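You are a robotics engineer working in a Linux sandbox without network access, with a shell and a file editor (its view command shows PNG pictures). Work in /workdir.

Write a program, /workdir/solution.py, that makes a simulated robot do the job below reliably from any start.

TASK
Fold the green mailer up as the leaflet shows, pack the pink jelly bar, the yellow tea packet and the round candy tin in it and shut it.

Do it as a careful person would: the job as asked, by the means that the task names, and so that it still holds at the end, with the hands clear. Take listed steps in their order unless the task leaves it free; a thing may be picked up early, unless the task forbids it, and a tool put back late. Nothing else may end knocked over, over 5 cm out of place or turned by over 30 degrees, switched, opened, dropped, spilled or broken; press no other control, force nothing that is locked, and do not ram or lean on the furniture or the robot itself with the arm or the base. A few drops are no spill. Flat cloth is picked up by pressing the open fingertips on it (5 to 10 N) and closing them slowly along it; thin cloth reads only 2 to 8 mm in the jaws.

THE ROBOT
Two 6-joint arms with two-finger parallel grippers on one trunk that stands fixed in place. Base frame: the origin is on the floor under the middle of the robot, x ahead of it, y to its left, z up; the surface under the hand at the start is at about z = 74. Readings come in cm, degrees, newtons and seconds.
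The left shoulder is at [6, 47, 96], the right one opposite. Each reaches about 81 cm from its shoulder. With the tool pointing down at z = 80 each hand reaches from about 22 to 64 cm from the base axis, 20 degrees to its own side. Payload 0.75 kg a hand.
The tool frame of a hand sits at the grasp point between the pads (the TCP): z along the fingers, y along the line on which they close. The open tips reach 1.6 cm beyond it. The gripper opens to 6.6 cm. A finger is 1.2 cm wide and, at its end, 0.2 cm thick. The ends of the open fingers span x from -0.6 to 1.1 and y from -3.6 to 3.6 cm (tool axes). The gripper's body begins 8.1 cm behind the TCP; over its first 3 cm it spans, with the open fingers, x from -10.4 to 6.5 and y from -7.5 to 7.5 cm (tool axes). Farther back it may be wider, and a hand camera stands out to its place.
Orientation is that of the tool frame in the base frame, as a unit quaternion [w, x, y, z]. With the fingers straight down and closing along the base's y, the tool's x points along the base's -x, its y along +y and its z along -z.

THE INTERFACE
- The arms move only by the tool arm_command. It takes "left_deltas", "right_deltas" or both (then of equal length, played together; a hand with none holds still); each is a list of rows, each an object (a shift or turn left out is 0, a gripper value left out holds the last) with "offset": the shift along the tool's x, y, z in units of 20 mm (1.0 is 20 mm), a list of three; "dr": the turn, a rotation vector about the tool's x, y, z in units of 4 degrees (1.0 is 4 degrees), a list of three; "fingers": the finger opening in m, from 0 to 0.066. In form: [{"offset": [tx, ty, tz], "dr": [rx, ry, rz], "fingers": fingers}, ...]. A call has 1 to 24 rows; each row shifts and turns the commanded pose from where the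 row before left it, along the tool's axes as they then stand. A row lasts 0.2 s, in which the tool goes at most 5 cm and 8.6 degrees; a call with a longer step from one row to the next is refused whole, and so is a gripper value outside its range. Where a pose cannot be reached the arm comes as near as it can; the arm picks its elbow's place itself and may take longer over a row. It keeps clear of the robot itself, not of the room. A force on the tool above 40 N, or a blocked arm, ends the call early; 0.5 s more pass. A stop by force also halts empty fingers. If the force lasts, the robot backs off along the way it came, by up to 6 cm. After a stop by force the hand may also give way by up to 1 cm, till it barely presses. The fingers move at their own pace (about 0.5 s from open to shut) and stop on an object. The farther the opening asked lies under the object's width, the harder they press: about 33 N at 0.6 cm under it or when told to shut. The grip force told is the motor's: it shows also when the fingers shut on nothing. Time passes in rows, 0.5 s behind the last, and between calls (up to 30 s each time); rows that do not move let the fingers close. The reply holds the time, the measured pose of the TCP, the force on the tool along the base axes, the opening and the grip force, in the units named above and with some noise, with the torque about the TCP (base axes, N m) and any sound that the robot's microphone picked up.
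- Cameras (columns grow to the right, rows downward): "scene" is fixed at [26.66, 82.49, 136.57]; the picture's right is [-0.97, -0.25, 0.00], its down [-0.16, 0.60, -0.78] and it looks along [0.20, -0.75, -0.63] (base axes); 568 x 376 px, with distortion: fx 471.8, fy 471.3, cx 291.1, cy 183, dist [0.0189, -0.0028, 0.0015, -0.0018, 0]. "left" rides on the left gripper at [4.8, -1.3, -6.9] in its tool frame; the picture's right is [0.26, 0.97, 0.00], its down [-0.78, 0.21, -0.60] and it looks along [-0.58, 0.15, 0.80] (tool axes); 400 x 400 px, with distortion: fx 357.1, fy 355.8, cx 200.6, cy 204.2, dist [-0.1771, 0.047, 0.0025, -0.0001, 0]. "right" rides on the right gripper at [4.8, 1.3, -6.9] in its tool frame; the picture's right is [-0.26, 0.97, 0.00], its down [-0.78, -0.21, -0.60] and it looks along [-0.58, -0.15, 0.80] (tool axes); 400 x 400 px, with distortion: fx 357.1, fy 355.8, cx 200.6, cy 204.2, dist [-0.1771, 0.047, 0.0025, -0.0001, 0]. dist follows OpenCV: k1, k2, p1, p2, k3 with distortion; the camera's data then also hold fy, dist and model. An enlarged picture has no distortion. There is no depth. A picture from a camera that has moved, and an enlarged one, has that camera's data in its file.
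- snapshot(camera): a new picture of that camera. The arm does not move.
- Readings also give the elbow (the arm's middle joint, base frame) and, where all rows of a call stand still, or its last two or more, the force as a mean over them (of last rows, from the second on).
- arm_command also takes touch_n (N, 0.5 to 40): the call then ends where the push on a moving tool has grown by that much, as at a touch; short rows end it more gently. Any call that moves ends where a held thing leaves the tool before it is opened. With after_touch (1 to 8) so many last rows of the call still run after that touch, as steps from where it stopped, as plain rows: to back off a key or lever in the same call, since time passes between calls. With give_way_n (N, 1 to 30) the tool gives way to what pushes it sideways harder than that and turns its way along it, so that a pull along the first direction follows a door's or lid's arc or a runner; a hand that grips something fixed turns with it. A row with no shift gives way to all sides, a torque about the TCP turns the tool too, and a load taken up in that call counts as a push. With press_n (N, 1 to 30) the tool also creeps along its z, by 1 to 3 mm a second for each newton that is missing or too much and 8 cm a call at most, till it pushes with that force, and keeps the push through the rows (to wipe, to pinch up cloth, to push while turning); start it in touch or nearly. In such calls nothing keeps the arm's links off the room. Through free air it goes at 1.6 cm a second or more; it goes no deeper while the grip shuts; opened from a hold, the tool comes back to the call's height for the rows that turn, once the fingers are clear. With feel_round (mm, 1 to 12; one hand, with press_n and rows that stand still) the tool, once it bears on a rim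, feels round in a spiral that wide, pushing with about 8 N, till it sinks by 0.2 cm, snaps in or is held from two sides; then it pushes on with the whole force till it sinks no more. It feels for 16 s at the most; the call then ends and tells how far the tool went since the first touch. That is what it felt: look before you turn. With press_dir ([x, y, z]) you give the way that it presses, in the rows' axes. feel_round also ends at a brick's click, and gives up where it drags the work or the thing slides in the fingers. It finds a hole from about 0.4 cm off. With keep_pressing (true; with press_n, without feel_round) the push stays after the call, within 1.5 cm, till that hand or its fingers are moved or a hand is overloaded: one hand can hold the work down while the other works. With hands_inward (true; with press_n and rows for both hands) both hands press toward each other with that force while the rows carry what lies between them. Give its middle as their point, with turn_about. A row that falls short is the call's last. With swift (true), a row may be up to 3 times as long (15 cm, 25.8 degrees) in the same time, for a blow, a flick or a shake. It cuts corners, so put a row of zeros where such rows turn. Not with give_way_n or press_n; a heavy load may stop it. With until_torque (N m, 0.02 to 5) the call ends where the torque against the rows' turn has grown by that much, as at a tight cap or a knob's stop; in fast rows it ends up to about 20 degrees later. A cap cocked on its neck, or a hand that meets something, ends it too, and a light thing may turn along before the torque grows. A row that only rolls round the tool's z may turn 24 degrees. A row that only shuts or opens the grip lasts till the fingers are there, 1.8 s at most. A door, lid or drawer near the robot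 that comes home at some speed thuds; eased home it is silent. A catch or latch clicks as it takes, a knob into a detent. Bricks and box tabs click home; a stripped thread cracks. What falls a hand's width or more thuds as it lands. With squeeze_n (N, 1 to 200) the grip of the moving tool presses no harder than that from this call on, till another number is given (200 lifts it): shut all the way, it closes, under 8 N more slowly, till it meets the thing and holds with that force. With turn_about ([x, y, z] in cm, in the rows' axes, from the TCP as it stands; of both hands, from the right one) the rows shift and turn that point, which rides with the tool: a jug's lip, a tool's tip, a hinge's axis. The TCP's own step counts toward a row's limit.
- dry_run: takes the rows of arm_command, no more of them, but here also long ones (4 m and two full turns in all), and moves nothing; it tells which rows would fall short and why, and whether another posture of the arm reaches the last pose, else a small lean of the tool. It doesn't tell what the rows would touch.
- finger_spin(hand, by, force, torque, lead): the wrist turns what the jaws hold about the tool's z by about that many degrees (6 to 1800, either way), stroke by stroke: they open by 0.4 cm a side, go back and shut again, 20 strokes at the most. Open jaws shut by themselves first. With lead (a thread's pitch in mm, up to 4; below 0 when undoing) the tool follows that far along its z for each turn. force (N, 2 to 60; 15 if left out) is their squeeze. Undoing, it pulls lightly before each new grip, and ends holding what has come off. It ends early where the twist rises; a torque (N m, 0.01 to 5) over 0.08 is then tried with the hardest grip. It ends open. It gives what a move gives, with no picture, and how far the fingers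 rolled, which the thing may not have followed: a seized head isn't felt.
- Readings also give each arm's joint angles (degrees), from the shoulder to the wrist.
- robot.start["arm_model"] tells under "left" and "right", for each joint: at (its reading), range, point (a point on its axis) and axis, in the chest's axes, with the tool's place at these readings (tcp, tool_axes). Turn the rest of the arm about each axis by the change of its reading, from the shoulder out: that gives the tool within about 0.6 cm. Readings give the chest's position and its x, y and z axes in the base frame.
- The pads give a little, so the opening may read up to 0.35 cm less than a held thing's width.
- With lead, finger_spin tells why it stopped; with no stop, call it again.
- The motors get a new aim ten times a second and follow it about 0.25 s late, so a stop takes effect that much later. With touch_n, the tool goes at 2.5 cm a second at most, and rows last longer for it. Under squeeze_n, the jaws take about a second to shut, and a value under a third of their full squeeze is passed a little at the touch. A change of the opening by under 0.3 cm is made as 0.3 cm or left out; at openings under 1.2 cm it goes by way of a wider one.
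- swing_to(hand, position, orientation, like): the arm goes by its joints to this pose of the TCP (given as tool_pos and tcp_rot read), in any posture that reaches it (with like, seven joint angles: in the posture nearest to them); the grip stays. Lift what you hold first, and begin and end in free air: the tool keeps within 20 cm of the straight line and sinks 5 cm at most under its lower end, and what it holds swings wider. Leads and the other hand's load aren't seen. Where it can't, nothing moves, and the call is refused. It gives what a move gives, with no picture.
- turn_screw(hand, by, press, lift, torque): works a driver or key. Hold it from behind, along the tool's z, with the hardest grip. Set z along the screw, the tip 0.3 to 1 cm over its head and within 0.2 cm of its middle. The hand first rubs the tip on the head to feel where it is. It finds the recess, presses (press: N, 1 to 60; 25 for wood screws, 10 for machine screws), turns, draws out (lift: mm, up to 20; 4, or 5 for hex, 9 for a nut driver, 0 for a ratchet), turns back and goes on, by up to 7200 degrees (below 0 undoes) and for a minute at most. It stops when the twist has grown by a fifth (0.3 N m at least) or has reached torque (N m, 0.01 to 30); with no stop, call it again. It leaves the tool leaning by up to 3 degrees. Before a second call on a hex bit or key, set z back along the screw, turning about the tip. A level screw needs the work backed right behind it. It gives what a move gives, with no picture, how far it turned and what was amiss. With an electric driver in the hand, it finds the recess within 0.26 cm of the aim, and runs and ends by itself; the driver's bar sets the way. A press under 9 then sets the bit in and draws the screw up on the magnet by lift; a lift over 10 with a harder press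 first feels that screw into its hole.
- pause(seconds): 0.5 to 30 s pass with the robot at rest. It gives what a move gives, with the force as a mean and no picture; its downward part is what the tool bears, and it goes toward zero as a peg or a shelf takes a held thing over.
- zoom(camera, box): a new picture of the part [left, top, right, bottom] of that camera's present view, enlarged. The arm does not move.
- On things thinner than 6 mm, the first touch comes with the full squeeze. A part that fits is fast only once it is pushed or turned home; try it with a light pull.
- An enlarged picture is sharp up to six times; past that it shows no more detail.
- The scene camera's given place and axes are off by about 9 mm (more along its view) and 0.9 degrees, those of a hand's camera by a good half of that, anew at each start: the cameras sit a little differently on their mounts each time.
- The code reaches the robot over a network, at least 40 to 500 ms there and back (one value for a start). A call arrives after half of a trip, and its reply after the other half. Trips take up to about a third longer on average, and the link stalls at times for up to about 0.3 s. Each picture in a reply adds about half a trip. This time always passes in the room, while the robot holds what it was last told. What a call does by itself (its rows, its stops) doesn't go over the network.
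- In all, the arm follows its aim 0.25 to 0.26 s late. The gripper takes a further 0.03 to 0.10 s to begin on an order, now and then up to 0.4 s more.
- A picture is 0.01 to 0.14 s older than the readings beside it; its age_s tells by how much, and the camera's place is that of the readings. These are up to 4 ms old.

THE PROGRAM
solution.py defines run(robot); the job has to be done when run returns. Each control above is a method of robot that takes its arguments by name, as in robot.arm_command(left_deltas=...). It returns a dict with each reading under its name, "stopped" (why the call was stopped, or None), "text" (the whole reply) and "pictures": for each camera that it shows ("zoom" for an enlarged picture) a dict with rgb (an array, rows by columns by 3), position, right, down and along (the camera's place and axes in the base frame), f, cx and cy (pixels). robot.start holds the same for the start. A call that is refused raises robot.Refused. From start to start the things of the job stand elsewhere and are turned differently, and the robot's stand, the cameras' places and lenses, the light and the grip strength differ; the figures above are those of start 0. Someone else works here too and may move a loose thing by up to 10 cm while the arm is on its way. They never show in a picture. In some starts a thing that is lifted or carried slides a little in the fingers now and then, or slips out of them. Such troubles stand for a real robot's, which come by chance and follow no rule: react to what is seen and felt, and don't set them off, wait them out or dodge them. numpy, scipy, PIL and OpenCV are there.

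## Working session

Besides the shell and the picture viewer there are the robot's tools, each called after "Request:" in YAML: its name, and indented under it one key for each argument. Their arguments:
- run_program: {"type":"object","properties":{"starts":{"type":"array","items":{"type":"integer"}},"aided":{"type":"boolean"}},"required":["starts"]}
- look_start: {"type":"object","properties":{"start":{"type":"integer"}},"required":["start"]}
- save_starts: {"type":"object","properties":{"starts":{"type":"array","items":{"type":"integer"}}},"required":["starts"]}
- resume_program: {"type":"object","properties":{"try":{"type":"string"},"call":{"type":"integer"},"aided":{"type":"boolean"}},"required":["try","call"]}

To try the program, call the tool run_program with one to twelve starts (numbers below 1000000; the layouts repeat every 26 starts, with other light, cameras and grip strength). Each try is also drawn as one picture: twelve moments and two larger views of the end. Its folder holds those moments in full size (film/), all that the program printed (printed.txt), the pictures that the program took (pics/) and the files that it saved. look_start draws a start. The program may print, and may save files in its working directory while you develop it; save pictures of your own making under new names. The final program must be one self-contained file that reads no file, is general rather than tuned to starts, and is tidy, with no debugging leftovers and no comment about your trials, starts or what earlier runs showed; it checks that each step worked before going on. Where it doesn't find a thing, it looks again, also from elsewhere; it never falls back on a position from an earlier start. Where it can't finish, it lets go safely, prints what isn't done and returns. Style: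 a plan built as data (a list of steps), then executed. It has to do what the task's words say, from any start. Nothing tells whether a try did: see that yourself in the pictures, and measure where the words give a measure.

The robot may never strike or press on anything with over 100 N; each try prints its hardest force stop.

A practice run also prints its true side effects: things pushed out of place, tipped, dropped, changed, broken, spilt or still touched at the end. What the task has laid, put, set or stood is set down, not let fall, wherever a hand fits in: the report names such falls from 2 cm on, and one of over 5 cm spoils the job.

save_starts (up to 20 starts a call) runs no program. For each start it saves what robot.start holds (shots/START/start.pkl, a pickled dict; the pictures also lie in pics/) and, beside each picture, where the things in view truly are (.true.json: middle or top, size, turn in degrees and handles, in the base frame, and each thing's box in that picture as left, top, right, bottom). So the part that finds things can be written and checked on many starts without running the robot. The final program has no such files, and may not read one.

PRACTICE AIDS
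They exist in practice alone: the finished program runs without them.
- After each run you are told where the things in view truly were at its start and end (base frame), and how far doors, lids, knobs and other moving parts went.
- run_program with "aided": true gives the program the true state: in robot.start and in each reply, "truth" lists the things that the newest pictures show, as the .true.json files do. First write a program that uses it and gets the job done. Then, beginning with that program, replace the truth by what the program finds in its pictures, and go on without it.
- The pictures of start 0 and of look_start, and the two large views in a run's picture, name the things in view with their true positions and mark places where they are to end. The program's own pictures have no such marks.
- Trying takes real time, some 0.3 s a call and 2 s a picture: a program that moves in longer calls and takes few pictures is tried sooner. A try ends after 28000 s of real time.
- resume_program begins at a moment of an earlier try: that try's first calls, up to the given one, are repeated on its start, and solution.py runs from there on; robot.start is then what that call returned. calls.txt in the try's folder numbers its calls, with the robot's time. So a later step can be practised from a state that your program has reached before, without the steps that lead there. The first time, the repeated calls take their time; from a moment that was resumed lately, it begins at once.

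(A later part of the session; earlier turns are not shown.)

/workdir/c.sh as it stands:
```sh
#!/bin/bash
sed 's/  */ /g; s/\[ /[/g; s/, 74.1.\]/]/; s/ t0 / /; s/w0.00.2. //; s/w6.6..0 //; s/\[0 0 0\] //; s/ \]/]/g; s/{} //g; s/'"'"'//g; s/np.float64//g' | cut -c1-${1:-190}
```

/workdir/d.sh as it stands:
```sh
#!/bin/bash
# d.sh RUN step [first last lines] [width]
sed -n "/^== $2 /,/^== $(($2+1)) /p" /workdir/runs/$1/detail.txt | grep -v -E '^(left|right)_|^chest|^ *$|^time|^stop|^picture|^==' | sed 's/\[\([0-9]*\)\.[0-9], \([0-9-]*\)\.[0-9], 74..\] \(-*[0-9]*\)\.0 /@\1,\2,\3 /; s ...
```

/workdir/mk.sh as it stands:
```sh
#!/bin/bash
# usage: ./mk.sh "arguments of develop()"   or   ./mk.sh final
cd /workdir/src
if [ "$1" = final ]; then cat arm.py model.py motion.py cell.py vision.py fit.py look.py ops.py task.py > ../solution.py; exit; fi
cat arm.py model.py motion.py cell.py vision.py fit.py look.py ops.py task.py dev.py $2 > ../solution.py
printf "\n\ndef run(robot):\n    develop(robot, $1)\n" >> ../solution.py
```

```bash
cd /workdir && cp old/final_090.py solution.py && R=$(ls -d runs/09* | tail -1) && echo $R && cat $R/log.txt; ./d.sh ${R#runs/} 11 1 80 200; diff -r old/src_090 src
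```

```text
runs/095_start166
before [48.5, 6.9, 74.1] -109.0 t0 bw=82 fw=86 lfe=89 llw=10 low=90 lwt=76 l=-13 rbe=89 riw=100 row=90 rwt=80 tf=-1
11 attempt 2 [ 48.46   6.64 -16.99] [48.6, 7.0, 74.2] -107.0 t0 bw=88 fw=88 lfe=89 liw=100 low=90 lwt=80 l=-13 rbe=89 riw=100 row=90 rwt=80
6 LOOK lr m0 [48.4 6.8 -18.3] l=-24 lfe=87 lbe=87 lw=6 lo=90 lt=81 li=98 rw=-4 miss [-0.06 -0.13] 0.7 true lw=10 lt=76 l=-13 b=82 f=86
7 to r [-5.47 -6.37 7.5] lag0.3 w3.80/0 [-2 -4 2] @48,6,-109 bw=83 fw=87 lfe=89 liw=103 lwt=76 l=-13 rbe=89 riw=100 row=90 rwt=80 
8 go r [-5.3 -2.03 4.13] lag0.2 w0.23/30 [1 2 2] @48,7,-108 bw=83 fw=87 lfe=89 liw=103 low=90 lwt=76 l=-13 rbe=89 riw=100 row=90 rwt=80 
10 LOOK l m0 [48.6 6.6 -18.] l=-25 lfe=97 lbe=97 lw=3 lo=97 lt=81 li=98 rw=-3 miss [-0. -0.37] 0.2 true b=83 lfe=89 li=103 lt=76 lo=90 l=-13
11 to l [-0.61 6.47 7.96] lag0.1 w3.24/0 [-9 2 1] @48,6,-108 bw=83 fw=87 lbe=89 lfe=89 liw=103 llw=10 low=90 lwt=76 rbe=89 riw=100 row=90 rwt=80 
12 go l [-0.63 6.33 2.54] lag0.1 w3.24/0 [-18 7 3] @48,6,-108 bw=83 fw=87 lbe=89 lfe=89 liw=103 low=90 lwt=76 rbe=89 riw=100 row=90 rwt=80 
13 go l [-0.71 7.68 2.01] lag0.8 w0.97/17 [5 -1 -7] @48,6,-107 bw=83 fw=87 lbe=90 lfe=90 liw=106 low=90 lwt=74 rbe=89 riw=100 row=90 rwt=80 
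14 go l [-0.83 7.8 2.14] lag1.3 w0.97/17 [16 -4 -13] @48,7,-107 t1 bw=83 fw=87 lbe=90 lfe=90 liw=107 low=90 lwt=74 rbe=89 riw=100 row=90 rwt=80 
15 go l [-0.82 7.73 1.76] lag0.5 w0.94/17 [-11 5 22] @48,7,-106 bw=84 fw=87 lbe=90 lfe=90 liw=100 low=90 lwt=80 rbe=89 riw=100 row=90 rwt=80 CLICK
16 go l [-0.74 6.56 7.5] lag0.5 w3.17/0 [20 -5 -4] @48,7,-107 bw=87 fw=88 lbe=89 lfe=89 liw=100 llw=10 low=90 lwt=80 rbe=89 riw=100 row=90 rwt=80 
19 LOOK l m0 [48.5 6.6 -17.] l=-17 lfe=99 lbe=99 lw=7 lo=90 lt=81 li=98 miss [-0.04 -0.36] -0.1 true lfe=89 l=-13
diff -r old/src_090/motion.py src/motion.py
110c110
<         self.text = ""
---
>         self.clicks = 0
118c118
<         self.text += reply["text"]
---
>         self.clicks += "click" in reply["text"]
diff -r old/src_090/ops.py src/ops.py
160a161
> ON_TAB = key((-0.3, 7.5, 5.8), -90, (-5, 42))
300a302,305
> 
> 
> def come_astride(hand):
>     return [to(hand, astride(hand, 6.4, 8, 7.3, 9.6)), along(hand, [astride(hand, 6.4, 2.6, 2.6, 9.6)])]
diff -r old/src_090/task.py src/task.py
270a271,273
>         if outer > 82 and slope > 150:
>             self.push_wall_home(hand)
>             return
283d285
<         self.arms.text = ""
284a287,291
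>         self.seat_wall(hand)
> 
>     def seat_wall(self, hand):
>         """With the fingers astride a rolled wall: squeeze it and push it down till it clicks, and let it go."""
>         clicks = self.arms.clicks
290c297
<             if "click" in self.arms.text:
---
>             if self.arms.clicks > clicks:
294,295c301,312
<         if "click" not in self.arms.text:
<             raise Trouble(f"the {hand} side wall has not clicked home")
---
> 
>     def push_wall_home(self, hand):
>         """A wall that stands rolled in without a click has its tab caught in the slot's mouth: press on its top,
>         and the next time squeeze it anew."""
>         if self.attempt % 2:
>             pressing = press_on(hand, mirror(ON_TAB, side_of(hand)), 14 + 2 * self.attempt)
>             self.work(other(hand), lambda _: pressing, ASIDE)
>             self.lift(hand)
>         else:
>             self.hold(other(hand), lambda _: come_astride(hand) + close_strip(hand) + seat_tab(hand), ASIDE)
>             self.play(come_astride(hand))
>             self.seat_wall(hand)
498a516,518
>                 if not self.arms.clicks:
>                     return f"the {side} side wall has not clicked home"
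>                 self.arms.clicks = 0
526c546
<     """A side wall that has not locked springs back, so its outer panel tells."""
---
>     """The folds of a side whose wall is locked; of these, only the outer panel shows well."""
```

```bash
cd /workdir && ./mk.sh final && awk 'length>120' solution.py | wc -l && python -m py_compile solution.py && grep -n -i -E 'truth|open\(|pickle|imwrite|debug|start[0-9]|trial|arms\.text' solution.py; cp solution.py old/final_096.py; sed -n 1,22p solution.py
```

```text
0
"""Folds the green mailer, packs the jelly bar, the tea packet and the candy tin in it, and shuts it.

PLAN, at the end of this file, lists the steps. The hands' cameras are first calibrated on the flat blank. Before and
after each step a model of the folded card is fitted to their pictures; a step that has not worked is tried again.
Lengths are in cm, forces in newtons, folds and leans in degrees.
"""
from contextlib import suppress
from copy import copy
from functools import lru_cache, partial
from itertools import combinations, product

import cv2
import numpy as np
from scipy.ndimage import map_coordinates
from scipy.optimize import least_squares, minimize
from scipy.spatial import ConvexHull, KDTree
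from scipy.spatial.transform import Rotation

HANDS = ("left", "right")
TABLE_Z = 74.0
UP = np.array([0.0, 0.0, 1.0])
```

Request:
run_program:
  starts: [173,174,175,176,177,178,179,180,181,182,192]

```text
start 173: the program ran to its end; ended at 1173 s after 417 calls; force stops 0; side effects: none; picture: runs/096_start173/film.png
truly, at the start (base frame, cm): green mailer middle [32.2, 21.2, 74.1], turned -63.0 degrees; pink jelly bar middle [40.0, -9.1, 75.8], turned -85.0 degrees; green mailer inside top [32.6, 21.4, 74.3], turned -63.0 degrees; yellow tea packet middle [47.6, -8.5, 75.8], turned -85.0 degrees; round candy tin middle [31.6, -9.8, 75.8], turned -85.0 degrees; green mailer back wall middle [39.4, 24.8, 74.1], turned to -0.0 degrees (shut 90.0, open 0.0); green mailer right back ear middle [43.9, 15.6, 74.1], turned to 0.0 degrees (shut 90.0, open 0.0); green mailer right outer wall middle [37.3, 11.1, 74.1], turned to -0.0 degrees (shut 90.0, open 0.0); green mailer lid middle [46.4, 28.4, 74.1], turned to -0.0 degrees (shut 90.0, open 0.0); green mailer right lid wing middle [50.7, 20.1, 74.1], turned to 0.0 degrees (shut 90.0, open 0.0); green mailer right wall top middle [38.8, 8.3, 74.1], turned to -0.0 degrees (shut 90.0, open 0.0); green mailer left back ear middle [34.6, 33.9, 74.1], turned to 0.0 degrees (shut 90.0, open 0.0); green mailer front wall middle [25.1, 17.6, 74.1], turned to -0.0 degrees (shut 90.0, open 0.0); green mailer left outer wall middle [27.1, 31.2, 74.1], turned to -0.0 degrees (shut 90.0, open 0.0); green mailer right front ear middle [29.8, 8.5, 74.1], turned to -0.0 degrees (shut 90.0, open 0.0); green mailer left lid wing middle [42.3, 36.7, 74.1], turned to 0.0 degrees (shut 90.0, open 0.0)
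truly, at the end (base frame, cm): preserves board middle [39.4, -9.2, 74.4], turned -85.0 degrees; green mailer left wall top middle [35.8, 17.9, 80.0], turned to 80.0 degrees (shut 90.0, open 0.0); green mailer left outer wall middle [35.6, 18.2, 77.1], turned to 89.6 degrees (shut 90.0, open 0.0); green mailer left inner wall middle [36.0, 17.6, 77.2], turned to 99.2 degrees (shut 90.0, open 0.0); green mailer left lid wing middle [36.3, 17.1, 77.6], turned to 93.1 degrees (shut 90.0, open 0.0); green mailer right wall top middle [43.6, 3.9, 80.0], turned to 79.6 degrees (shut 90.0, open 0.0); green mailer right outer wall middle [43.8, 3.6, 77.1], turned to 89.6 degrees (shut 90.0, open 0.0); green mailer right inner wall middle [43.4, 4.2, 77.3], turned to 99.6 degrees (shut 90.0, open 0.0)
truly, parts that move: green mailer back wall turns from 90 (shut) to 0 (open) degrees: -0 at the start, -0 to 156.3 on the way, 91.2 at the end; green mailer right back ear turns from 90 (shut) to 0 (open) degrees: 0 at the start, -58.5 to 169.5 on the way, 89.5 at the end; green mailer right outer wall turns from 90 (shut) to 0 (open) degrees: -0 at the start, -0.7 to 90.5 on the way, 89.6 at the end; green mailer lid turns from 90 (shut) to 0 (open) degrees: -0 at the start, -34 to 91.4 on the way, 91.4 at the end; green mailer right lid wing turns from 90 (shut) to 0 (open) degrees: 0 at the start, -5.3 to 172 on the way, 93.6 at the end; green mailer right wall top turns from 90 (shut) to 0 (open) degrees: -0 at the start, -0.7 to 99 on the way, 79.6 at the end; green mailer left back ear turns from 90 (shut) to 0 (open) degrees: 0 at the start, -34.1 to 167.9 on the way, 89.5 at the end; green mailer front wall turns from 90 (shut) to 0 (open) degrees: -0 at the start, -0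 to 139 on the way, 89.2 at the end

start 174: the program ran to its end; ended at 932 s after 397 calls; force stops 0; side effects: none; picture: runs/096_start174/film.png
truly, at the start (base frame, cm): green mailer middle [36.4, 14.2, 74.1], turned -100.0 degrees; pink jelly bar middle [40.5, -18.9, 75.8], turned -83.0 degrees; green mailer inside top [36.7, 14.1, 74.3], turned -100.0 degrees; yellow tea packet middle [48.0, -18.1, 75.8], turned -83.0 degrees; round candy tin middle [32.1, -19.9, 75.8], turned -83.0 degrees; preserves board middle [39.9, -19.0, 74.4], turned -83.0 degrees; green mailer right inner wall middle [33.4, -3.2, 74.1], turned to -0.0 degrees (shut 90.0, open 0.0); green mailer front wall middle [28.5, 15.5, 74.1], turned to -0.0 degrees (shut 90.0, open 0.0); green mailer right wall top middle [33.9, -0.1, 74.1], turned to -0.0 degrees (shut 90.0, open 0.0); green mailer right outer wall middle [34.5, 3.1, 74.1], turned to -0.0 degrees (shut 90.0, open 0.0); green mailer right front ear middle [26.8, 5.4, 74.1], turned to -0.0 degrees (shut 90.0, open 0.0); green mailer back wall middle [44.3, 12.8, 74.1], turned to -0.0 degrees (shut 90.0, open 0.0); green mailer right back ear middle [42.4, 2.7, 74.1], turned to 0.0 degrees (shut 90.0, open 0.0); green mailer left front ear middle [30.3, 25.6, 74.1], turned to -0.0 degrees (shut 90.0, open 0.0); green mailer left outer wall middle [38.3, 25.3, 74.1], turned to -0.0 degrees (shut 90.0, open 0.0); green mailer left back ear middle [45.9, 22.9, 74.1], turned to 0.0 degrees (shut 90.0, open 0.0)
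truly, at the end (base frame, cm): napkin middle [41.1, 67.0, 75.6], its own corners [[32.4, 71.1, 74.5], [43.9, 75.6, 74.6], [46.9, 60.7, 77.3], [39.6, 57.8, 74.4]], 37% lying open; preserves board middle [39.9, -19.0, 74.4], turned -83.0 degrees; green mailer right wall top middle [42.4, -2.6, 80.0], turned to 79.6 degrees (shut 90.0, open 0.0); green mailer right outer wall middle [42.6, -2.9, 77.1], turned to 89.6 degrees (shut 90.0, open 0.0); green mailer right inner wall middle [42.2, -2.2, 77.3], turned to 99.6 degrees (shut 90.0, open 0.0); green mailer right lid wing middle [42.1, -1.7, 77.6], turned to 91.5 degrees (shut 90.0, open 0.0); green mailer front wall middle [34.0, 2.0, 77.0], turned to 89.2 degrees (shut 90.0, open 0.0); green mailer tuck flap middle [34.3, 2.1, 76.9], turned to 88.2 degrees (shut 90.0, open 0.0); green mailer lid middle [38.6, 4.5, 79.7], turned to 91.4 degrees (shut 90.0, open 0.0); green mailer left wall top middle [34.7, 11.5, 80.0], turned to 80.1 degrees (shut 90.0, open 0.0)
truly, parts that move: green mailer right inner wall turns from 90 (shut) to 0 (open) degrees: -0 at the start, -0 to 108.1 on the way, 99.6 at the end; green mailer front wall turns from 90 (shut) to 0 (open) degrees: -0 at the start, -0 to 138.7 on the way, 89.2 at the end; green mailer right wall top turns from 90 (shut) to 0 (open) degrees: -0 at the start, -0.7 to 99.2 on the way, 79.6 at the end; green mailer right outer wall turns from 90 (shut) to 0 (open) degrees: -0 at the start, -0.6 to 90.4 on the way, 89.6 at the end; green mailer right front ear turns from 90 (shut) to 0 (open) degrees: -0 at the start, -6.7 to 170.7 on the way, 89.4 at the end; green mailer back wall turns from 90 (shut) to 0 (open) degrees: -0 at the start, -0 to 157.1 on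 the way, 91.3 at the end; green mailer right back ear turns from 90 (shut) to 0 (open) degrees: 0 at the start, -57.7 to 167.7 on the way, 89.5 at the end; green mailer left front ear turns from 90 (shut) to 0 (open) degrees: -0 at the start, -6.7 to 168.8 on the way, 89.4 at the end

start 175: the program ran to its end; ended at 1069 s after 445 calls; force stops 9, the hardest at 40 N; side effects: none; picture: runs/096_start175/film.png
truly, at the start (base frame, cm): green mailer middle [34.7, 3.8, 74.1], turned -67.0 degrees; pink jelly bar middle [35.9, -32.1, 75.8], turned -109.0 degrees; green mailer inside top [35.1, 4.0, 74.3], turned -67.0 degrees; yellow tea packet middle [43.0, -34.7, 75.8], turned -109.0 degrees; round candy tin middle [27.9, -29.4, 75.8], turned -109.0 degrees; green mailer front wall middle [27.3, 0.7, 74.1], turned to -0.0 degrees (shut 90.0, open 0.0); green mailer left front ear middle [23.5, 10.2, 74.1], turned to -0.0 degrees (shut 90.0, open 0.0); green mailer left outer wall middle [30.4, 14.2, 74.1], turned to -0.0 degrees (shut 90.0, open 0.0); green mailer right front ear middle [31.4, -8.7, 74.1], turned to -0.0 degrees (shut 90.0, open 0.0); preserves board middle [35.3, -31.9, 74.4], turned -109.0 degrees; green mailer back wall middle [42.1, 6.9, 74.1], turned to -0.0 degrees (shut 90.0, open 0.0); green mailer left wall top middle [29.1, 17.2, 74.1], turned to -0.0 degrees (shut 90.0, open 0.0); green mailer right outer wall middle [39.1, -6.6, 74.1], turned to -0.0 degrees (shut 90.0, open 0.0); green mailer left back ear middle [38.0, 16.3, 74.1], turned to 0.0 degrees (shut 90.0, open 0.0); green mailer left inner wall middle [27.9, 20.1, 74.1], turned to -0.0 degrees (shut 90.0, open 0.0); green mailer right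 wall top middle [40.3, -9.5, 74.1], turned to -0.0 degrees (shut 90.0, open 0.0)
truly, at the end (base frame, cm): green mailer middle [44.4, 11.9, 74.1], turned -107.0 degrees; pink jelly bar middle [35.9, -32.1, 75.8], turned -109.0 degrees; green mailer inside top [44.8, 11.8, 74.3], turned -107.0 degrees; yellow tea packet middle [43.0, -34.7, 75.8], turned -109.0 degrees; round candy tin middle [27.9, -29.4, 75.8], turned -109.0 degrees; napkin middle [36.1, 57.0, 75.6], its own corners [[27.4, 61.1, 74.5], [38.9, 65.6, 74.6], [41.9, 50.7, 77.3], [34.6, 47.8, 74.4]], 37% lying open; preserves board middle [35.3, -31.9, 74.4], turned -109.0 degrees; green mailer right inner wall middle [39.4, -5.0, 74.2], turned to 0.6 degrees (shut 90.0, open 0.0); green mailer right lid wing middle [48.3, 1.0, 84.8], turned to -0.3 degrees (shut 90.0, open 0.0); green mailer right wall top middle [40.3, -2.0, 74.2], turned to -0.6 degrees (shut 90.0, open 0.0); green mailer left inner wall middle [49.4, 28.8, 74.2], turned to 0.1 degrees (shut 90.0, open 0.0); green mailer left front ear middle [42.8, 20.7, 77.5], turned to 90.0 degrees (shut 90.0, open 0.0); green mailer right front ear middle [35.6, 3.8, 76.7], turned to -0.9 degrees (shut 90.0, open 0.0); green mailer right outer wall middle [41.2, 1.1, 74.2], turned to 0.1 degrees (shut 90.0, open 0.0); green mailer right back ear middle [47.3, 0.4, 76.8], turned to -12.0 degrees (shut 90.0, open 0.0); green mailer left wall top middle [48.5, 25.8, 74.2], turned to 0.5 degrees (shut 90.0, open 0.0)
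truly, parts that move: green mailer front wall turns from 90 (shut) to 0 (open) degrees: -0 at the start, -0 to 135.4 on the way, 69.4 at the end; green mailer left front ear turns from 90 (shut) to 0 (open) degrees: -0 at the start, -3.7 to 170 on the way, 90 at the end; green mailer left outer wall turns from 90 (shut) to 0 (open) degrees: -0 at the start, -0.8 to 0.9 on the way, 0.2 at the end; green mailer right front ear turns from 90 (shut) to 0 (open) degrees: -0 at the start, -3.7 to 0.2 on the way, -0.9 at the end; green mailer back wall turns from 90 (shut) to 0 (open) degrees: -0 at the start, -0.4 to 148.2 on the way, 79.9 at the end; green mailer left wall top turns from 90 (shut) to 0 (open) degrees: -0 at the start, -0.2 to 0.8 on the way, 0.5 at the end; green mailer right outer wall turns from 90 (shut) to 0 (open) degrees: -0 at the start, -0.3 to 2.4 on the way, 0.1 at the end; green mailer left back ear turns from 90 (shut) to 0 (open) degrees: 0 at the start, -17.1 to 167.1 on the way, 86.7 at the end
Stopped: stopped in row 13 (right hand): the force on the tool passed its limit at 40 N (the readings are from after the stop); the commanded pose is now the measured one. Not done: fold the right ears in; start the right side wall's fold; roll the right side wall in and lock it; lean the lid back; start the left side wall's fold; roll the left side wall in and lock it; pack the jelly bar; pack the tea packet; pack the candy tin; fold the flap in; start the right wing's fold; fold the right wing in; start the left wing's fold; fold the left wing in; shut the lid.

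start 176: the program ran to its end; ended at 1289 s after 461 calls; force stops 0; side effects: none; picture: runs/096_start176/film.png
truly, at the start (base frame, cm): green mailer middle [28.5, 10.2, 74.1], turned -89.0 degrees; pink jelly bar middle [38.3, -22.0, 75.8], turned -75.0 degrees; green mailer inside top [28.9, 10.2, 74.3], turned -89.0 degrees; yellow tea packet middle [45.6, -20.1, 75.8], turned -75.0 degrees; round candy tin middle [30.1, -24.1, 75.8], turned -75.0 degrees; preserves board middle [37.7, -22.1, 74.4], turned -75.0 degrees; green mailer right back ear middle [36.6, 0.1, 74.1], turned to 0.0 degrees (shut 90.0, open 0.0); green mailer back wall middle [36.5, 10.4, 74.1], turned to -0.0 degrees (shut 90.0, open 0.0); green mailer right outer wall middle [28.7, -1.1, 74.1], turned to -0.0 degrees (shut 90.0, open 0.0); green mailer right lid wing middle [44.7, 1.3, 74.1], turned to 0.0 degrees (shut 90.0, open 0.0); green mailer lid middle [44.4, 10.6, 74.1], turned to -0.0 degrees (shut 90.0, open 0.0); green mailer right wall top middle [28.8, -4.3, 74.1], turned to -0.0 degrees (shut 90.0, open 0.0); green mailer right inner wall middle [28.9, -7.5, 74.1], turned to -0.0 degrees (shut 90.0, open 0.0); green mailer right front ear middle [20.8, -0.3, 74.1], turned to -0.0 degrees (shut 90.0, open 0.0); green mailer front wall middle [20.4, 10.0, 74.1], turned to -0.0 degrees (shut 90.0, open 0.0); green mailer left back ear middle [36.1, 20.6, 74.1], turned to 0.0 degrees (shut 90.0, open 0.0)
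truly, at the end (base frame, cm): preserves board middle [37.7, -22.1, 74.4], turned -75.0 degrees; green mailer right wall top middle [42.3, 1.5, 80.0], turned to 79.6 degrees (shut 90.0, open 0.0); green mailer right outer wall middle [42.5, 1.2, 77.1], turned to 89.6 degrees (shut 90.0, open 0.0); green mailer right inner wall middle [42.1, 1.8, 77.3], turned to 99.5 degrees (shut 90.0, open 0.0); green mailer left wall top middle [32.8, 14.4, 80.0], turned to 79.1 degrees (shut 90.0, open 0.0); green mailer front wall middle [33.4, 4.9, 77.0], turned to 89.2 degrees (shut 90.0, open 0.0); green mailer left outer wall middle [32.6, 14.7, 77.1], turned to 89.6 degrees (shut 90.0, open 0.0); green mailer left inner wall middle [33.0, 14.1, 77.3], turned to 100.1 degrees (shut 90.0, open 0.0); green mailer left lid wing middle [33.4, 13.7, 77.6], turned to 92.7 degrees (shut 90.0, open 0.0); green mailer lid middle [37.6, 8.0, 79.7], turned to 91.4 degrees (shut 90.0, open 0.0)
truly, parts that move: green mailer right back ear turns from 90 (shut) to 0 (open) degrees: 0 at the start, -56.8 to 166.3 on the way, 89.5 at the end; green mailer back wall turns from 90 (shut) to 0 (open) degrees: -0 at the start, -0 to 155.3 on the way, 91.3 at the end; green mailer right outer wall turns from 90 (shut) to 0 (open) degrees: -0 at the start, -0.5 to 90.4 on the way, 89.6 at the end; green mailer right lid wing turns from 90 (shut) to 0 (open) degrees: 0 at the start, -4.5 to 172 on the way, 92.7 at the end; green mailer lid turns from 90 (shut) to 0 (open) degrees: -0 at the start, -35.1 to 91.4 on the way, 91.4 at the end; green mailer right wall top turns from 90 (shut) to 0 (open) degrees: -0 at the start, -0.6 to 98.7 on the way, 79.6 at the end; green mailer right inner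 wall turns from 90 (shut) to 0 (open) degrees: -0 at the start, -0.1 to 110.9 on the way, 99.5 at the end; green mailer right front ear turns from 90 (shut) to 0 (open) degrees: -0 at the start, -7.1 to 168.8 on the way, 89.5 at the end

start 177: the program ran to its end; ended at 998 s after 412 calls; force stops 0; side effects: none; picture: runs/096_start177/film.png
truly, at the start (base frame, cm): green mailer middle [38.9, 12.0, 74.1], turned -67.0 degrees; pink jelly bar middle [41.5, -23.4, 75.8], turned -107.0 degrees; green mailer inside top [39.3, 12.1, 74.3], turned -67.0 degrees; yellow tea packet middle [48.8, -25.6, 75.8], turned -107.0 degrees; round candy tin middle [33.5, -20.8, 75.8], turned -107.0 degrees; green mailer back wall middle [46.3, 15.1, 74.1], turned to -0.0 degrees (shut 90.0, open 0.0); green mailer left outer wall middle [34.5, 22.4, 74.1], turned to -0.0 degrees (shut 90.0, open 0.0); green mailer front wall middle [31.5, 8.9, 74.1], turned to -0.0 degrees (shut 90.0, open 0.0); green mailer left back ear middle [42.2, 24.5, 74.1], turned to 0.0 degrees (shut 90.0, open 0.0); green mailer left wall top middle [33.3, 25.3, 74.1], turned to -0.0 degrees (shut 90.0, open 0.0); green mailer left front ear middle [27.6, 18.4, 74.1], turned to -0.0 degrees (shut 90.0, open 0.0); green mailer right outer wall middle [43.3, 1.6, 74.1], turned to -0.0 degrees (shut 90.0, open 0.0); green mailer right back ear middle [50.2, 5.6, 74.1], turned to 0.0 degrees (shut 90.0, open 0.0); green mailer lid middle [53.6, 18.2, 74.1], turned to -0.0 degrees (shut 90.0, open 0.0); green mailer left inner wall middle [32.1, 28.2, 74.1], turned to -0.0 degrees (shut 90.0, open 0.0); green mailer right front ear middle [35.6, -0.5, 74.1], turned to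 -0.0 degrees (shut 90.0, open 0.0)
truly, at the end (base frame, cm): preserves board middle [41.1, -23.2, 74.4], turned -107.0 degrees; green mailer right wall top middle [41.1, -3.9, 80.0], turned to 79.1 degrees (shut 90.0, open 0.0); green mailer right outer wall middle [41.3, -4.2, 77.1], turned to 89.6 degrees (shut 90.0, open 0.0); green mailer right inner wall middle [40.9, -3.6, 77.3], turned to 100.0 degrees (shut 90.0, open 0.0); green mailer front wall middle [32.7, 0.5, 77.0], turned to 89.3 degrees (shut 90.0, open 0.0); green mailer lid middle [37.2, 3.1, 79.7], turned to 91.5 degrees (shut 90.0, open 0.0); green mailer back wall middle [41.7, 5.5, 77.1], turned to 91.2 degrees (shut 90.0, open 0.0)
truly, parts that move: green mailer back wall turns from 90 (shut) to 0 (open) degrees: -0 at the start, -0 to 155.8 on the way, 91.2 at the end; green mailer left outer wall turns from 90 (shut) to 0 (open) degrees: -0 at the start, -0 to 90.4 on the way, 89.6 at the end; green mailer front wall turns from 90 (shut) to 0 (open) degrees: -0 at the start, -0 to 134.9 on the way, 89.3 at the end; green mailer left back ear turns from 90 (shut) to 0 (open) degrees: 0 at the start, -32 to 170.2 on the way, 89.5 at the end; green mailer left wall top turns from 90 (shut) to 0 (open) degrees: -0 at the start, -0 to 99.2 on the way, 80.6 at the end; green mailer left front ear turns from 90 (shut) to 0 (open) degrees: -0 at the start, -1.4 to 168.3 on the way, 89.4 at the end; green mailer right outer wall turns from 90 (shut) to 0 (open) degrees: -0 at the start, -0.8 to 90.4 on the way, 89.6 at the end; green mailer right back ear turns from 90 (shut) to 0 (open) degrees: 0 at the start, -56 to 166.5 on the way, 89.5 at the end

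start 178: the program ran to its end; ended at 1058 s after 413 calls; force stops 0; side effects: none; picture: runs/096_start178/film.png
truly, at the start (base frame, cm): green mailer middle [29.1, 9.3, 74.1], turned -122.0 degrees; pink jelly bar middle [36.6, -19.5, 75.8], turned -90.0 degrees; green mailer inside top [29.4, 9.1, 74.3], turned -122.0 degrees; yellow tea packet middle [44.2, -19.5, 75.8], turned -90.0 degrees; round candy tin middle [28.2, -19.5, 75.8], turned -90.0 degrees; green mailer back wall middle [35.9, 5.0, 74.1], turned to -0.0 degrees (shut 90.0, open 0.0); green mailer left back ear middle [41.3, 13.7, 74.1], turned to 0.0 degrees (shut 90.0, open 0.0); green mailer left outer wall middle [35.1, 18.8, 74.1], turned to -0.0 degrees (shut 90.0, open 0.0); green mailer lid middle [42.6, 0.7, 74.1], turned to -0.0 degrees (shut 90.0, open 0.0); green mailer right back ear middle [30.3, -3.6, 74.1], turned to 0.0 degrees (shut 90.0, open 0.0); green mailer front wall middle [22.3, 13.6, 74.1], turned to -0.0 degrees (shut 90.0, open 0.0); green mailer left lid wing middle [47.6, 8.6, 74.1], turned to 0.0 degrees (shut 90.0, open 0.0); green mailer right outer wall middle [23.1, -0.2, 74.1], turned to -0.0 degrees (shut 90.0, open 0.0); green mailer left wall top middle [36.9, 21.5, 74.1], turned to -0.0 degrees (shut 90.0, open 0.0); preserves board middle [36.0, -19.5, 74.4], turned -90.0 degrees; green mailer right lid wing middle [37.6, -7.1, 74.1], turned to 0.0 degrees (shut 90.0, open 0.0)
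truly, at the end (base frame, cm): napkin middle [36.1, 67.0, 75.6], its own corners [[27.4, 71.1, 74.5], [38.9, 75.6, 74.6], [41.9, 60.7, 77.3], [34.6, 57.8, 74.4]], 37% lying open; preserves board middle [36.0, -19.5, 74.4], turned -90.0 degrees; green mailer right wall top middle [40.6, -3.3, 80.0], turned to 79.4 degrees (shut 90.0, open 0.0); green mailer right outer wall middle [40.7, -3.6, 77.1], turned to 89.6 degrees (shut 90.0, open 0.0); green mailer right inner wall middle [40.4, -2.9, 77.3], turned to 99.8 degrees (shut 90.0, open 0.0); green mailer right lid wing middle [40.2, -2.4, 77.6], turned to 92.7 degrees (shut 90.0, open 0.0); green mailer front wall middle [32.1, 1.1, 77.0], turned to 89.3 degrees (shut 90.0, open 0.0); green mailer tuck flap middle [32.4, 1.3, 76.9], turned to 88.1 degrees (shut 90.0, open 0.0); green mailer lid middle [36.6, 3.7, 79.7], turned to 91.5 degrees (shut 90.0, open 0.0); green mailer back wall middle [41.0, 6.2, 77.1], turned to 91.2 degrees (shut 90.0, open 0.0)
truly, parts that move: green mailer back wall turns from 90 (shut) to 0 (open) degrees: -0 at the start, -0 to 155.6 on the way, 91.2 at the end; green mailer left back ear turns from 90 (shut) to 0 (open) degrees: 0 at the start, -43 to 165.6 on the way, 89.5 at the end; green mailer left outer wall turns from 90 (shut) to 0 (open) degrees: -0 at the start, -0 to 90.4 on the way, 89.6 at the end; green mailer lid turns from 90 (shut) to 0 (open) degrees: -0 at the start, -33 to 91.5 on the way, 91.5 at the end; green mailer right back ear turns from 90 (shut) to 0 (open) degrees: 0 at the start, -53.4 to 168 on the way, 89.5 at the end; green mailer front wall turns from 90 (shut) to 0 (open) degrees: -0 at the start, -0 to 137.4 on the way, 89.3 at the end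; green mailer left lid wing turns from 90 (shut) to 0 (open) degrees: 0 at the start, 0 to 172 on the way, 92.1 at the end; green mailer right outer wall turns from 90 (shut) to 0 (open) degrees: -0 at the start, -0.1 to 90.4 on the way, 89.6 at the end

start 179: the program ran to its end; ended at 1046 s after 421 calls; force stops 0; side effects: none; picture: runs/096_start179/film.png
truly, at the start (base frame, cm): green mailer middle [33.1, 18.1, 74.1], turned -107.0 degrees; pink jelly bar middle [36.6, -12.6, 75.8], turned -66.0 degrees; green mailer inside top [33.5, 18.0, 74.3], turned -107.0 degrees; yellow tea packet middle [43.6, -9.4, 75.8], turned -66.0 degrees; round candy tin middle [29.0, -16.0, 75.8], turned -66.0 degrees; preserves board middle [36.1, -12.8, 74.4], turned -66.0 degrees; green mailer right inner wall middle [28.0, 1.2, 74.1], turned to -0.0 degrees (shut 90.0, open 0.0); green mailer right wall top middle [28.9, 4.3, 74.1], turned to -0.0 degrees (shut 90.0, open 0.0); green mailer right back ear middle [37.7, 6.0, 74.1], turned to 0.0 degrees (shut 90.0, open 0.0); green mailer right front ear middle [22.6, 10.6, 74.1], turned to -0.0 degrees (shut 90.0, open 0.0); green mailer right outer wall middle [29.9, 7.4, 74.1], turned to -0.0 degrees (shut 90.0, open 0.0); green mailer front wall middle [25.5, 20.5, 74.1], turned to -0.0 degrees (shut 90.0, open 0.0); green mailer right lid wing middle [45.7, 4.6, 74.1], turned to 0.0 degrees (shut 90.0, open 0.0); green mailer back wall middle [40.9, 15.8, 74.1], turned to -0.0 degrees (shut 90.0, open 0.0); green mailer left front ear middle [28.6, 30.2, 74.1], turned to -0.0 degrees (shut 90.0, open 0.0); green mailer left outer wall middle [36.4, 28.9, 74.1], turned to -0.0 degrees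 (shut 90.0, open 0.0)
truly, at the end (base frame, cm): preserves board middle [36.1, -12.8, 74.4], turned -65.0 degrees; green mailer left wall top middle [35.0, 18.0, 80.0], turned to 78.1 degrees (shut 90.0, open 0.0); green mailer left outer wall middle [34.9, 18.3, 77.1], turned to 89.6 degrees (shut 90.0, open 0.0); green mailer left inner wall middle [35.2, 17.6, 77.3], turned to 101.0 degrees (shut 90.0, open 0.0); green mailer left lid wing middle [35.4, 17.2, 77.6], turned to 91.4 degrees (shut 90.0, open 0.0); green mailer right wall top middle [41.7, 3.4, 80.0], turned to 81.8 degrees (shut 90.0, open 0.0); green mailer right outer wall middle [41.9, 3.1, 77.1], turned to 89.6 degrees (shut 90.0, open 0.0); green mailer right inner wall middle [41.6, 3.8, 77.2], turned to 97.4 degrees (shut 90.0, open 0.0)
truly, parts that move: green mailer right inner wall turns from 90 (shut) to 0 (open) degrees: -0 at the start, -0 to 110.9 on the way, 97.4 at the end; green mailer right wall top turns from 90 (shut) to 0 (open) degrees: -0 at the start, -0.6 to 99.2 on the way, 81.8 at the end; green mailer right back ear turns from 90 (shut) to 0 (open) degrees: 0 at the start, -54.4 to 167.7 on the way, 89.5 at the end; green mailer right front ear turns from 90 (shut) to 0 (open) degrees: -0 at the start, -6.5 to 167.9 on the way, 89.4 at the end; green mailer right outer wall turns from 90 (shut) to 0 (open) degrees: -0 at the start, -0.2 to 90.4 on the way, 89.6 at the end; green mailer front wall turns from 90 (shut) to 0 (open) degrees: -0 at the start, -0 to 138.8 on the way, 89.2 at the end; green mailer right lid wing turns from 90 (shut) to 0 (open) degrees: 0 at the start, -6.6 to 172 on the way, 92.6 at the end; green mailer back wall turns from 90 (shut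) to 0 (open) degrees: -0 at the start, -1.6 to 155.9 on the way, 91.3 at the end

start 180: the program ran to its end; ended at 1144 s after 440 calls; force stops 0; side effects: none; picture: runs/096_start180/film.png
truly, at the start (base frame, cm): green mailer middle [43.2, 17.4, 74.1], turned -80.0 degrees; pink jelly bar middle [46.6, -9.5, 75.8], turned -90.0 degrees; green mailer inside top [43.6, 17.5, 74.3], turned -80.0 degrees; yellow tea packet middle [54.2, -9.5, 75.8], turned -90.0 degrees; round candy tin middle [38.2, -9.5, 75.8], turned -90.0 degrees; preserves board middle [46.0, -9.5, 74.4], turned -90.0 degrees; green mailer right front ear middle [37.3, 5.9, 74.1], turned to -0.0 degrees (shut 90.0, open 0.0); green mailer right inner wall middle [46.4, 0.1, 74.1], turned to -0.0 degrees (shut 90.0, open 0.0); green mailer right wall top middle [45.9, 3.2, 74.1], turned to -0.0 degrees (shut 90.0, open 0.0); green mailer right outer wall middle [45.3, 6.4, 74.1], turned to -0.0 degrees (shut 90.0, open 0.0); green mailer front wall middle [35.3, 16.0, 74.1], turned to -0.0 degrees (shut 90.0, open 0.0); green mailer left front ear middle [33.6, 26.1, 74.1], turned to -0.0 degrees (shut 90.0, open 0.0); green mailer left outer wall middle [41.2, 28.5, 74.1], turned to -0.0 degrees (shut 90.0, open 0.0); green mailer right back ear middle [52.9, 8.8, 74.1], turned to 0.0 degrees (shut 90.0, open 0.0); green mailer left wall top middle [40.6, 31.7, 74.1], turned to -0.0 degrees (shut 90.0, open 0.0); green mailer back wall middle [51.2, 18.9, 74.1], turned to -0.0 degrees (shut 90.0, open 0.0)
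truly, at the end (base frame, cm): preserves board middle [46.0, -9.5, 74.4], turned -90.0 degrees; green mailer left wall top middle [35.1, 18.1, 80.0], turned to 79.3 degrees (shut 90.0, open 0.0); green mailer left outer wall middle [35.0, 18.4, 77.1], turned to 89.6 degrees (shut 90.0, open 0.0); green mailer left inner wall middle [35.3, 17.8, 77.3], turned to 99.9 degrees (shut 90.0, open 0.0); green mailer left lid wing middle [35.6, 17.4, 77.6], turned to 92.3 degrees (shut 90.0, open 0.0); green mailer right wall top middle [42.9, 4.1, 80.0], turned to 81.3 degrees (shut 90.0, open 0.0); green mailer right outer wall middle [43.1, 3.8, 77.1], turned to 89.6 degrees (shut 90.0, open 0.0); green mailer right inner wall middle [42.7, 4.5, 77.2], turned to 97.9 degrees (shut 90.0, open 0.0)
truly, parts that move: green mailer right front ear turns from 90 (shut) to 0 (open) degrees: -0 at the start, -2.7 to 168.4 on the way, 89.4 at the end; green mailer right inner wall turns from 90 (shut) to 0 (open) degrees: -0 at the start, -0 to 109.4 on the way, 97.9 at the end; green mailer right wall top turns from 90 (shut) to 0 (open) degrees: -0 at the start, -0.6 to 98.2 on the way, 81.3 at the end; green mailer right outer wall turns from 90 (shut) to 0 (open) degrees: -0 at the start, -0.6 to 90.4 on the way, 89.6 at the end; green mailer front wall turns from 90 (shut) to 0 (open) degrees: -0 at the start, -0 to 136.2 on the way, 89.1 at the end; green mailer left front ear turns from 90 (shut) to 0 (open) degrees: -0 at the start, -2.7 to 169.4 on the way, 89.5 at the end; green mailer left outer wall turns from 90 (shut) to 0 (open) degrees: -0 at the start, -0 to 90.4 on the way, 89.6 at the end; green mailer right back ear turns from 90 (shut) to 0 (open) degrees: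 0 at the start, -54.7 to 167 on the way, 89.5 at the end

start 181: the program ran to its end; ended at 1025 s after 411 calls; force stops 0; side effects: none; picture: runs/096_start181/film.png
truly, at the start (base frame, cm): green mailer middle [42.3, 19.7, 74.1], turned -95.0 degrees; pink jelly bar middle [52.1, -11.4, 75.8], turned -74.0 degrees; green mailer inside top [42.7, 19.6, 74.3], turned -95.0 degrees; yellow tea packet middle [59.4, -9.4, 75.8], turned -74.0 degrees; round candy tin middle [44.0, -13.7, 75.8], turned -74.0 degrees; green mailer right front ear middle [33.5, 10.2, 74.1], turned to -0.0 degrees (shut 90.0, open 0.0); green mailer front wall middle [34.3, 20.4, 74.1], turned to -0.0 degrees (shut 90.0, open 0.0); green mailer right outer wall middle [41.3, 8.4, 74.1], turned to -0.0 degrees (shut 90.0, open 0.0); green mailer right wall top middle [41.0, 5.2, 74.1], turned to -0.0 degrees (shut 90.0, open 0.0); green mailer left front ear middle [35.4, 30.6, 74.1], turned to -0.0 degrees (shut 90.0, open 0.0); green mailer right inner wall middle [40.7, 2.1, 74.1], turned to -0.0 degrees (shut 90.0, open 0.0); green mailer right back ear middle [49.2, 8.7, 74.1], turned to 0.0 degrees (shut 90.0, open 0.0); green mailer back wall middle [50.4, 18.9, 74.1], turned to -0.0 degrees (shut 90.0, open 0.0); green mailer left outer wall middle [43.4, 30.9, 74.1], turned to -0.0 degrees (shut 90.0, open 0.0); green mailer left wall top middle [43.7, 34.1, 74.1], turned to -0.0 degrees (shut 90.0, open 0.0); green mailer left back ear middle [51.2, 29.1, 74.1], turned to 0.0 degrees (shut 90.0, open 0.0)
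truly, at the end (base frame, cm): green mailer right wall top middle [42.5, -0.5, 80.0], turned to 78.7 degrees (shut 90.0, open 0.0); preserves board middle [51.6, -11.6, 74.4], turned -74.0 degrees; green mailer right outer wall middle [42.6, -0.8, 77.1], turned to 89.6 degrees (shut 90.0, open 0.0); napkin middle [51.1, 72.0, 75.6], its own corners [[42.4, 76.1, 74.5], [53.9, 80.6, 74.6], [56.9, 65.7, 77.3], [49.6, 62.8, 74.4]], 37% lying open; green mailer right inner wall middle [42.3, -0.2, 77.3], turned to 100.4 degrees (shut 90.0, open 0.0); green mailer front wall middle [34.0, 3.8, 77.0], turned to 89.2 degrees (shut 90.0, open 0.0); green mailer lid middle [38.5, 6.4, 79.7], turned to 91.4 degrees (shut 90.0, open 0.0); green mailer left wall top middle [34.5, 13.3, 80.0], turned to 79.4 degrees (shut 90.0, open 0.0); green mailer left outer wall middle [34.3, 13.6, 77.1], turned to 89.6 degrees (shut 90.0, open 0.0); green mailer left inner wall middle [34.7, 13.0, 77.3], turned to 99.8 degrees (shut 90.0, open 0.0)
truly, parts that move: green mailer right front ear turns from 90 (shut) to 0 (open) degrees: -0 at the start, -3.4 to 169.5 on the way, 89.5 at the end; green mailer front wall turns from 90 (shut) to 0 (open) degrees: -0 at the start, -0 to 136.9 on the way, 89.2 at the end; green mailer right outer wall turns from 90 (shut) to 0 (open) degrees: -0 at the start, -0.1 to 90.4 on the way, 89.6 at the end; green mailer right wall top turns from 90 (shut) to 0 (open) degrees: -0 at the start, -0.8 to 99.2 on the way, 78.7 at the end; green mailer left front ear turns from 90 (shut) to 0 (open) degrees: -0 at the start, -3.4 to 169.1 on the way, 89.4 at the end; green mailer right inner wall turns from 90 (shut) to 0 (open) degrees: -0 at the start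, -0 to 111.1 on the way, 100.4 at the end; green mailer right back ear turns from 90 (shut) to 0 (open) degrees: 0 at the start, -52.7 to 167.4 on the way, 89.5 at the end; green mailer back wall turns from 90 (shut) to 0 (open) degrees: -0 at the start, -0 to 155.6 on the way, 91.3 at the end

start 182: the program ran to its end; ended at 991 s after 424 calls; force stops 0; side effects: none; picture: runs/096_start182/film.png
truly, at the start (base frame, cm): green mailer middle [44.8, 21.1, 74.1], turned -78.0 degrees; pink jelly bar middle [45.3, -14.3, 75.8], turned -87.0 degrees; green mailer inside top [45.2, 21.1, 74.3], turned -78.0 degrees; yellow tea packet middle [52.9, -13.9, 75.8], turned -87.0 degrees; round candy tin middle [36.9, -14.7, 75.8], turned -87.0 degrees; green mailer front wall middle [37.0, 19.3, 74.1], turned to -0.0 degrees (shut 90.0, open 0.0); green mailer left front ear middle [34.9, 29.3, 74.1], turned to -0.0 degrees (shut 90.0, open 0.0); green mailer right front ear middle [39.3, 9.3, 74.1], turned to -0.0 degrees (shut 90.0, open 0.0); green mailer left outer wall middle [42.4, 32.0, 74.1], turned to -0.0 degrees (shut 90.0, open 0.0); green mailer right outer wall middle [47.2, 10.1, 74.1], turned to -0.0 degrees (shut 90.0, open 0.0); green mailer left wall top middle [41.7, 35.2, 74.1], turned to -0.0 degrees (shut 90.0, open 0.0); green mailer back wall middle [52.7, 22.8, 74.1], turned to -0.0 degrees (shut 90.0, open 0.0); green mailer right wall top middle [47.9, 6.9, 74.1], turned to -0.0 degrees (shut 90.0, open 0.0); green mailer left back ear middle [50.3, 32.8, 74.1], turned to 0.0 degrees (shut 90.0, open 0.0); green mailer left inner wall middle [41.0, 38.3, 74.1], turned to -0.0 degrees (shut 90.0, open 0.0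); green mailer right back ear middle [54.7, 12.8, 74.1], turned to 0.0 degrees (shut 90.0, open 0.0)
truly, at the end (base frame, cm): preserves board middle [44.7, -14.3, 74.4], turned -87.0 degrees; napkin middle [46.1, 72.0, 75.6], its own corners [[37.4, 76.1, 74.5], [48.9, 80.6, 74.6], [51.9, 65.7, 77.3], [44.6, 62.8, 74.4]], 37% lying open; green mailer right wall top middle [42.4, -0.4, 80.0], turned to 80.3 degrees (shut 90.0, open 0.0); green mailer right outer wall middle [42.5, -0.7, 77.1], turned to 89.6 degrees (shut 90.0, open 0.0); green mailer right inner wall middle [42.2, 0.0, 77.2], turned to 98.9 degrees (shut 90.0, open 0.0); green mailer front wall middle [33.9, 4.1, 77.0], turned to 89.2 degrees (shut 90.0, open 0.0); green mailer lid middle [38.5, 6.6, 79.7], turned to 91.5 degrees (shut 90.0, open 0.0); green mailer left wall top middle [34.5, 13.6, 80.0], turned to 79.3 degrees (shut 90.0, open 0.0); green mailer left outer wall middle [34.4, 13.9, 77.1], turned to 89.6 degrees (shut 90.0, open 0.0)
truly, parts that move: green mailer front wall turns from 90 (shut) to 0 (open) degrees: -0 at the start, -0 to 134.4 on the way, 89.2 at the end; green mailer left front ear turns from 90 (shut) to 0 (open) degrees: -0 at the start, -0.8 to 169.7 on the way, 89.4 at the end; green mailer right front ear turns from 90 (shut) to 0 (open) degrees: -0 at the start, -0.8 to 170 on the way, 89.4 at the end; green mailer left outer wall turns from 90 (shut) to 0 (open) degrees: -0 at the start, -0 to 90.4 on the way, 89.6 at the end; green mailer right outer wall turns from 90 (shut) to 0 (open) degrees: -0 at the start, -0.5 to 90.5 on the way, 89.6 at the end; green mailer left wall top turns from 90 (shut) to 0 (open) degrees: -0 at the start, -0 to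 99.4 on the way, 79.3 at the end; green mailer back wall turns from 90 (shut) to 0 (open) degrees: -0 at the start, -0 to 155.6 on the way, 91.2 at the end; green mailer right wall top turns from 90 (shut) to 0 (open) degrees: -0 at the start, -0.7 to 98.4 on the way, 80.3 at the end

start 192: the program ran to its end; ended at 1059 s after 419 calls; force stops 0; side effects: none; picture: runs/096_start192/film.png
truly, at the start (base frame, cm): green mailer middle [30.9, 19.2, 74.1], turned -100.0 degrees; pink jelly bar middle [37.1, -17.4, 75.8], turned -93.0 degrees; green mailer inside top [31.3, 19.1, 74.3], turned -100.0 degrees; yellow tea packet middle [44.7, -17.8, 75.8], turned -93.0 degrees; round candy tin middle [28.7, -17.1, 75.8], turned -93.0 degrees; green mailer back wall middle [38.8, 17.7, 74.1], turned to -0.0 degrees (shut 90.0, open 0.0); green mailer lid middle [46.6, 16.3, 74.1], turned to -0.0 degrees (shut 90.0, open 0.0); green mailer right back ear middle [36.9, 7.7, 74.1], turned to 0.0 degrees (shut 90.0, open 0.0); green mailer left back ear middle [40.5, 27.8, 74.1], turned to 0.0 degrees (shut 90.0, open 0.0); green mailer right lid wing middle [45.0, 7.2, 74.1], turned to 0.0 degrees (shut 90.0, open 0.0); green mailer right outer wall middle [28.9, 8.1, 74.1], turned to -0.0 degrees (shut 90.0, open 0.0); green mailer left lid wing middle [48.3, 25.5, 74.1], turned to 0.0 degrees (shut 90.0, open 0.0); green mailer left outer wall middle [32.9, 30.3, 74.1], turned to -0.0 degrees (shut 90.0, open 0.0); green mailer right wall top middle [28.3, 4.9, 74.1], turned to -0.0 degrees (shut 90.0, open 0.0); green mailer front wall middle [23.0, 20.6, 74.1], turned to -0.0 degrees (shut 90.0, open 0.0); green mailer tuck flap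 middle [54.0, 15.0, 74.1], turned to -0.0 degrees (shut 90.0, open 0.0)
truly, at the end (base frame, cm): preserves board middle [36.5, -17.4, 74.4], turned -93.0 degrees; green mailer right wall top middle [40.9, -3.5, 80.0], turned to 80.5 degrees (shut 90.0, open 0.0); green mailer right outer wall middle [41.1, -3.8, 77.1], turned to 89.6 degrees (shut 90.0, open 0.0); green mailer right inner wall middle [40.7, -3.2, 77.2], turned to 98.7 degrees (shut 90.0, open 0.0); green mailer front wall middle [32.4, 0.8, 77.0], turned to 89.1 degrees (shut 90.0, open 0.0); green mailer lid middle [36.9, 3.4, 79.7], turned to 91.3 degrees (shut 90.0, open 0.0); green mailer back wall middle [41.3, 6.0, 77.1], turned to 91.3 degrees (shut 90.0, open 0.0)
truly, parts that move: green mailer back wall turns from 90 (shut) to 0 (open) degrees: -0 at the start, -0 to 155.9 on the way, 91.3 at the end; green mailer lid turns from 90 (shut) to 0 (open) degrees: -0 at the start, -34.6 to 91.4 on the way, 91.3 at the end; green mailer right back ear turns from 90 (shut) to 0 (open) degrees: 0 at the start, -57.1 to 167.5 on the way, 89.5 at the end; green mailer left back ear turns from 90 (shut) to 0 (open) degrees: 0 at the start, -31.6 to 168.9 on the way, 89.5 at the end; green mailer right lid wing turns from 90 (shut) to 0 (open) degrees: 0 at the start, -6.5 to 172 on the way, 92.2 at the end; green mailer right outer wall turns from 90 (shut) to 0 (open) degrees: -0 at the start, -0.3 to 90.4 on the way, 89.6 at the end; green mailer left lid wing turns from 90 (shut) to 0 (open) degrees: 0 at the start, 0 to 172 on the way, 93 at the end; green mailer left outer wall turns from 90 (shut) to 0 (open) degrees: -0 at the start, -5.6 to 90.5 on the way, 89.6 at the end
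```

```bash
cd /workdir && python t_end.py 096; cmp solution.py old/final_096.py && echo same; ls runs/096_start175/pics | grep png | tail -60 | tr '\n' ' '
```

```text
same
252_left.png 253_right.png 257_left.png 260_left.png 273_left.png 274_right.png 277_left.png 278_right.png 283_right.png 289_left.png 290_right.png 294_left.png 313_left.png 314_right.png 319_right.png 324_left.png 325_right.png 335_right.png 346_left.png 347_right.png 352_left.png 364_left.png 369_right.png 370_left.png 373_right.png 375_right.png 383_left.png 384_right.png 388_left.png 389_right.png 393_right.png 401_left.png 402_right.png 405_left.png 406_right.png 411_right.png 413_right.png 421_left.png 422_right.png 425_left.png 426_right.png 431_right.png 433_right.png 441_left.png 442_right.png 445_left.png 446_right.png 450_right.png 453_right.png 461_left.png 462_right.png 465_left.png 466_right.png 470_right.png 472_right.png 481_left.png 482_right.png 485_left.png 486_right.png 490_right.png Traceback (most recent call last):
  File "/workdir/t_end.py", line 8, in <module>
    top=[js[min(low[-1]+1,len(js)-1)]]
                ~~~^^^^
IndexError: list index out of range
```

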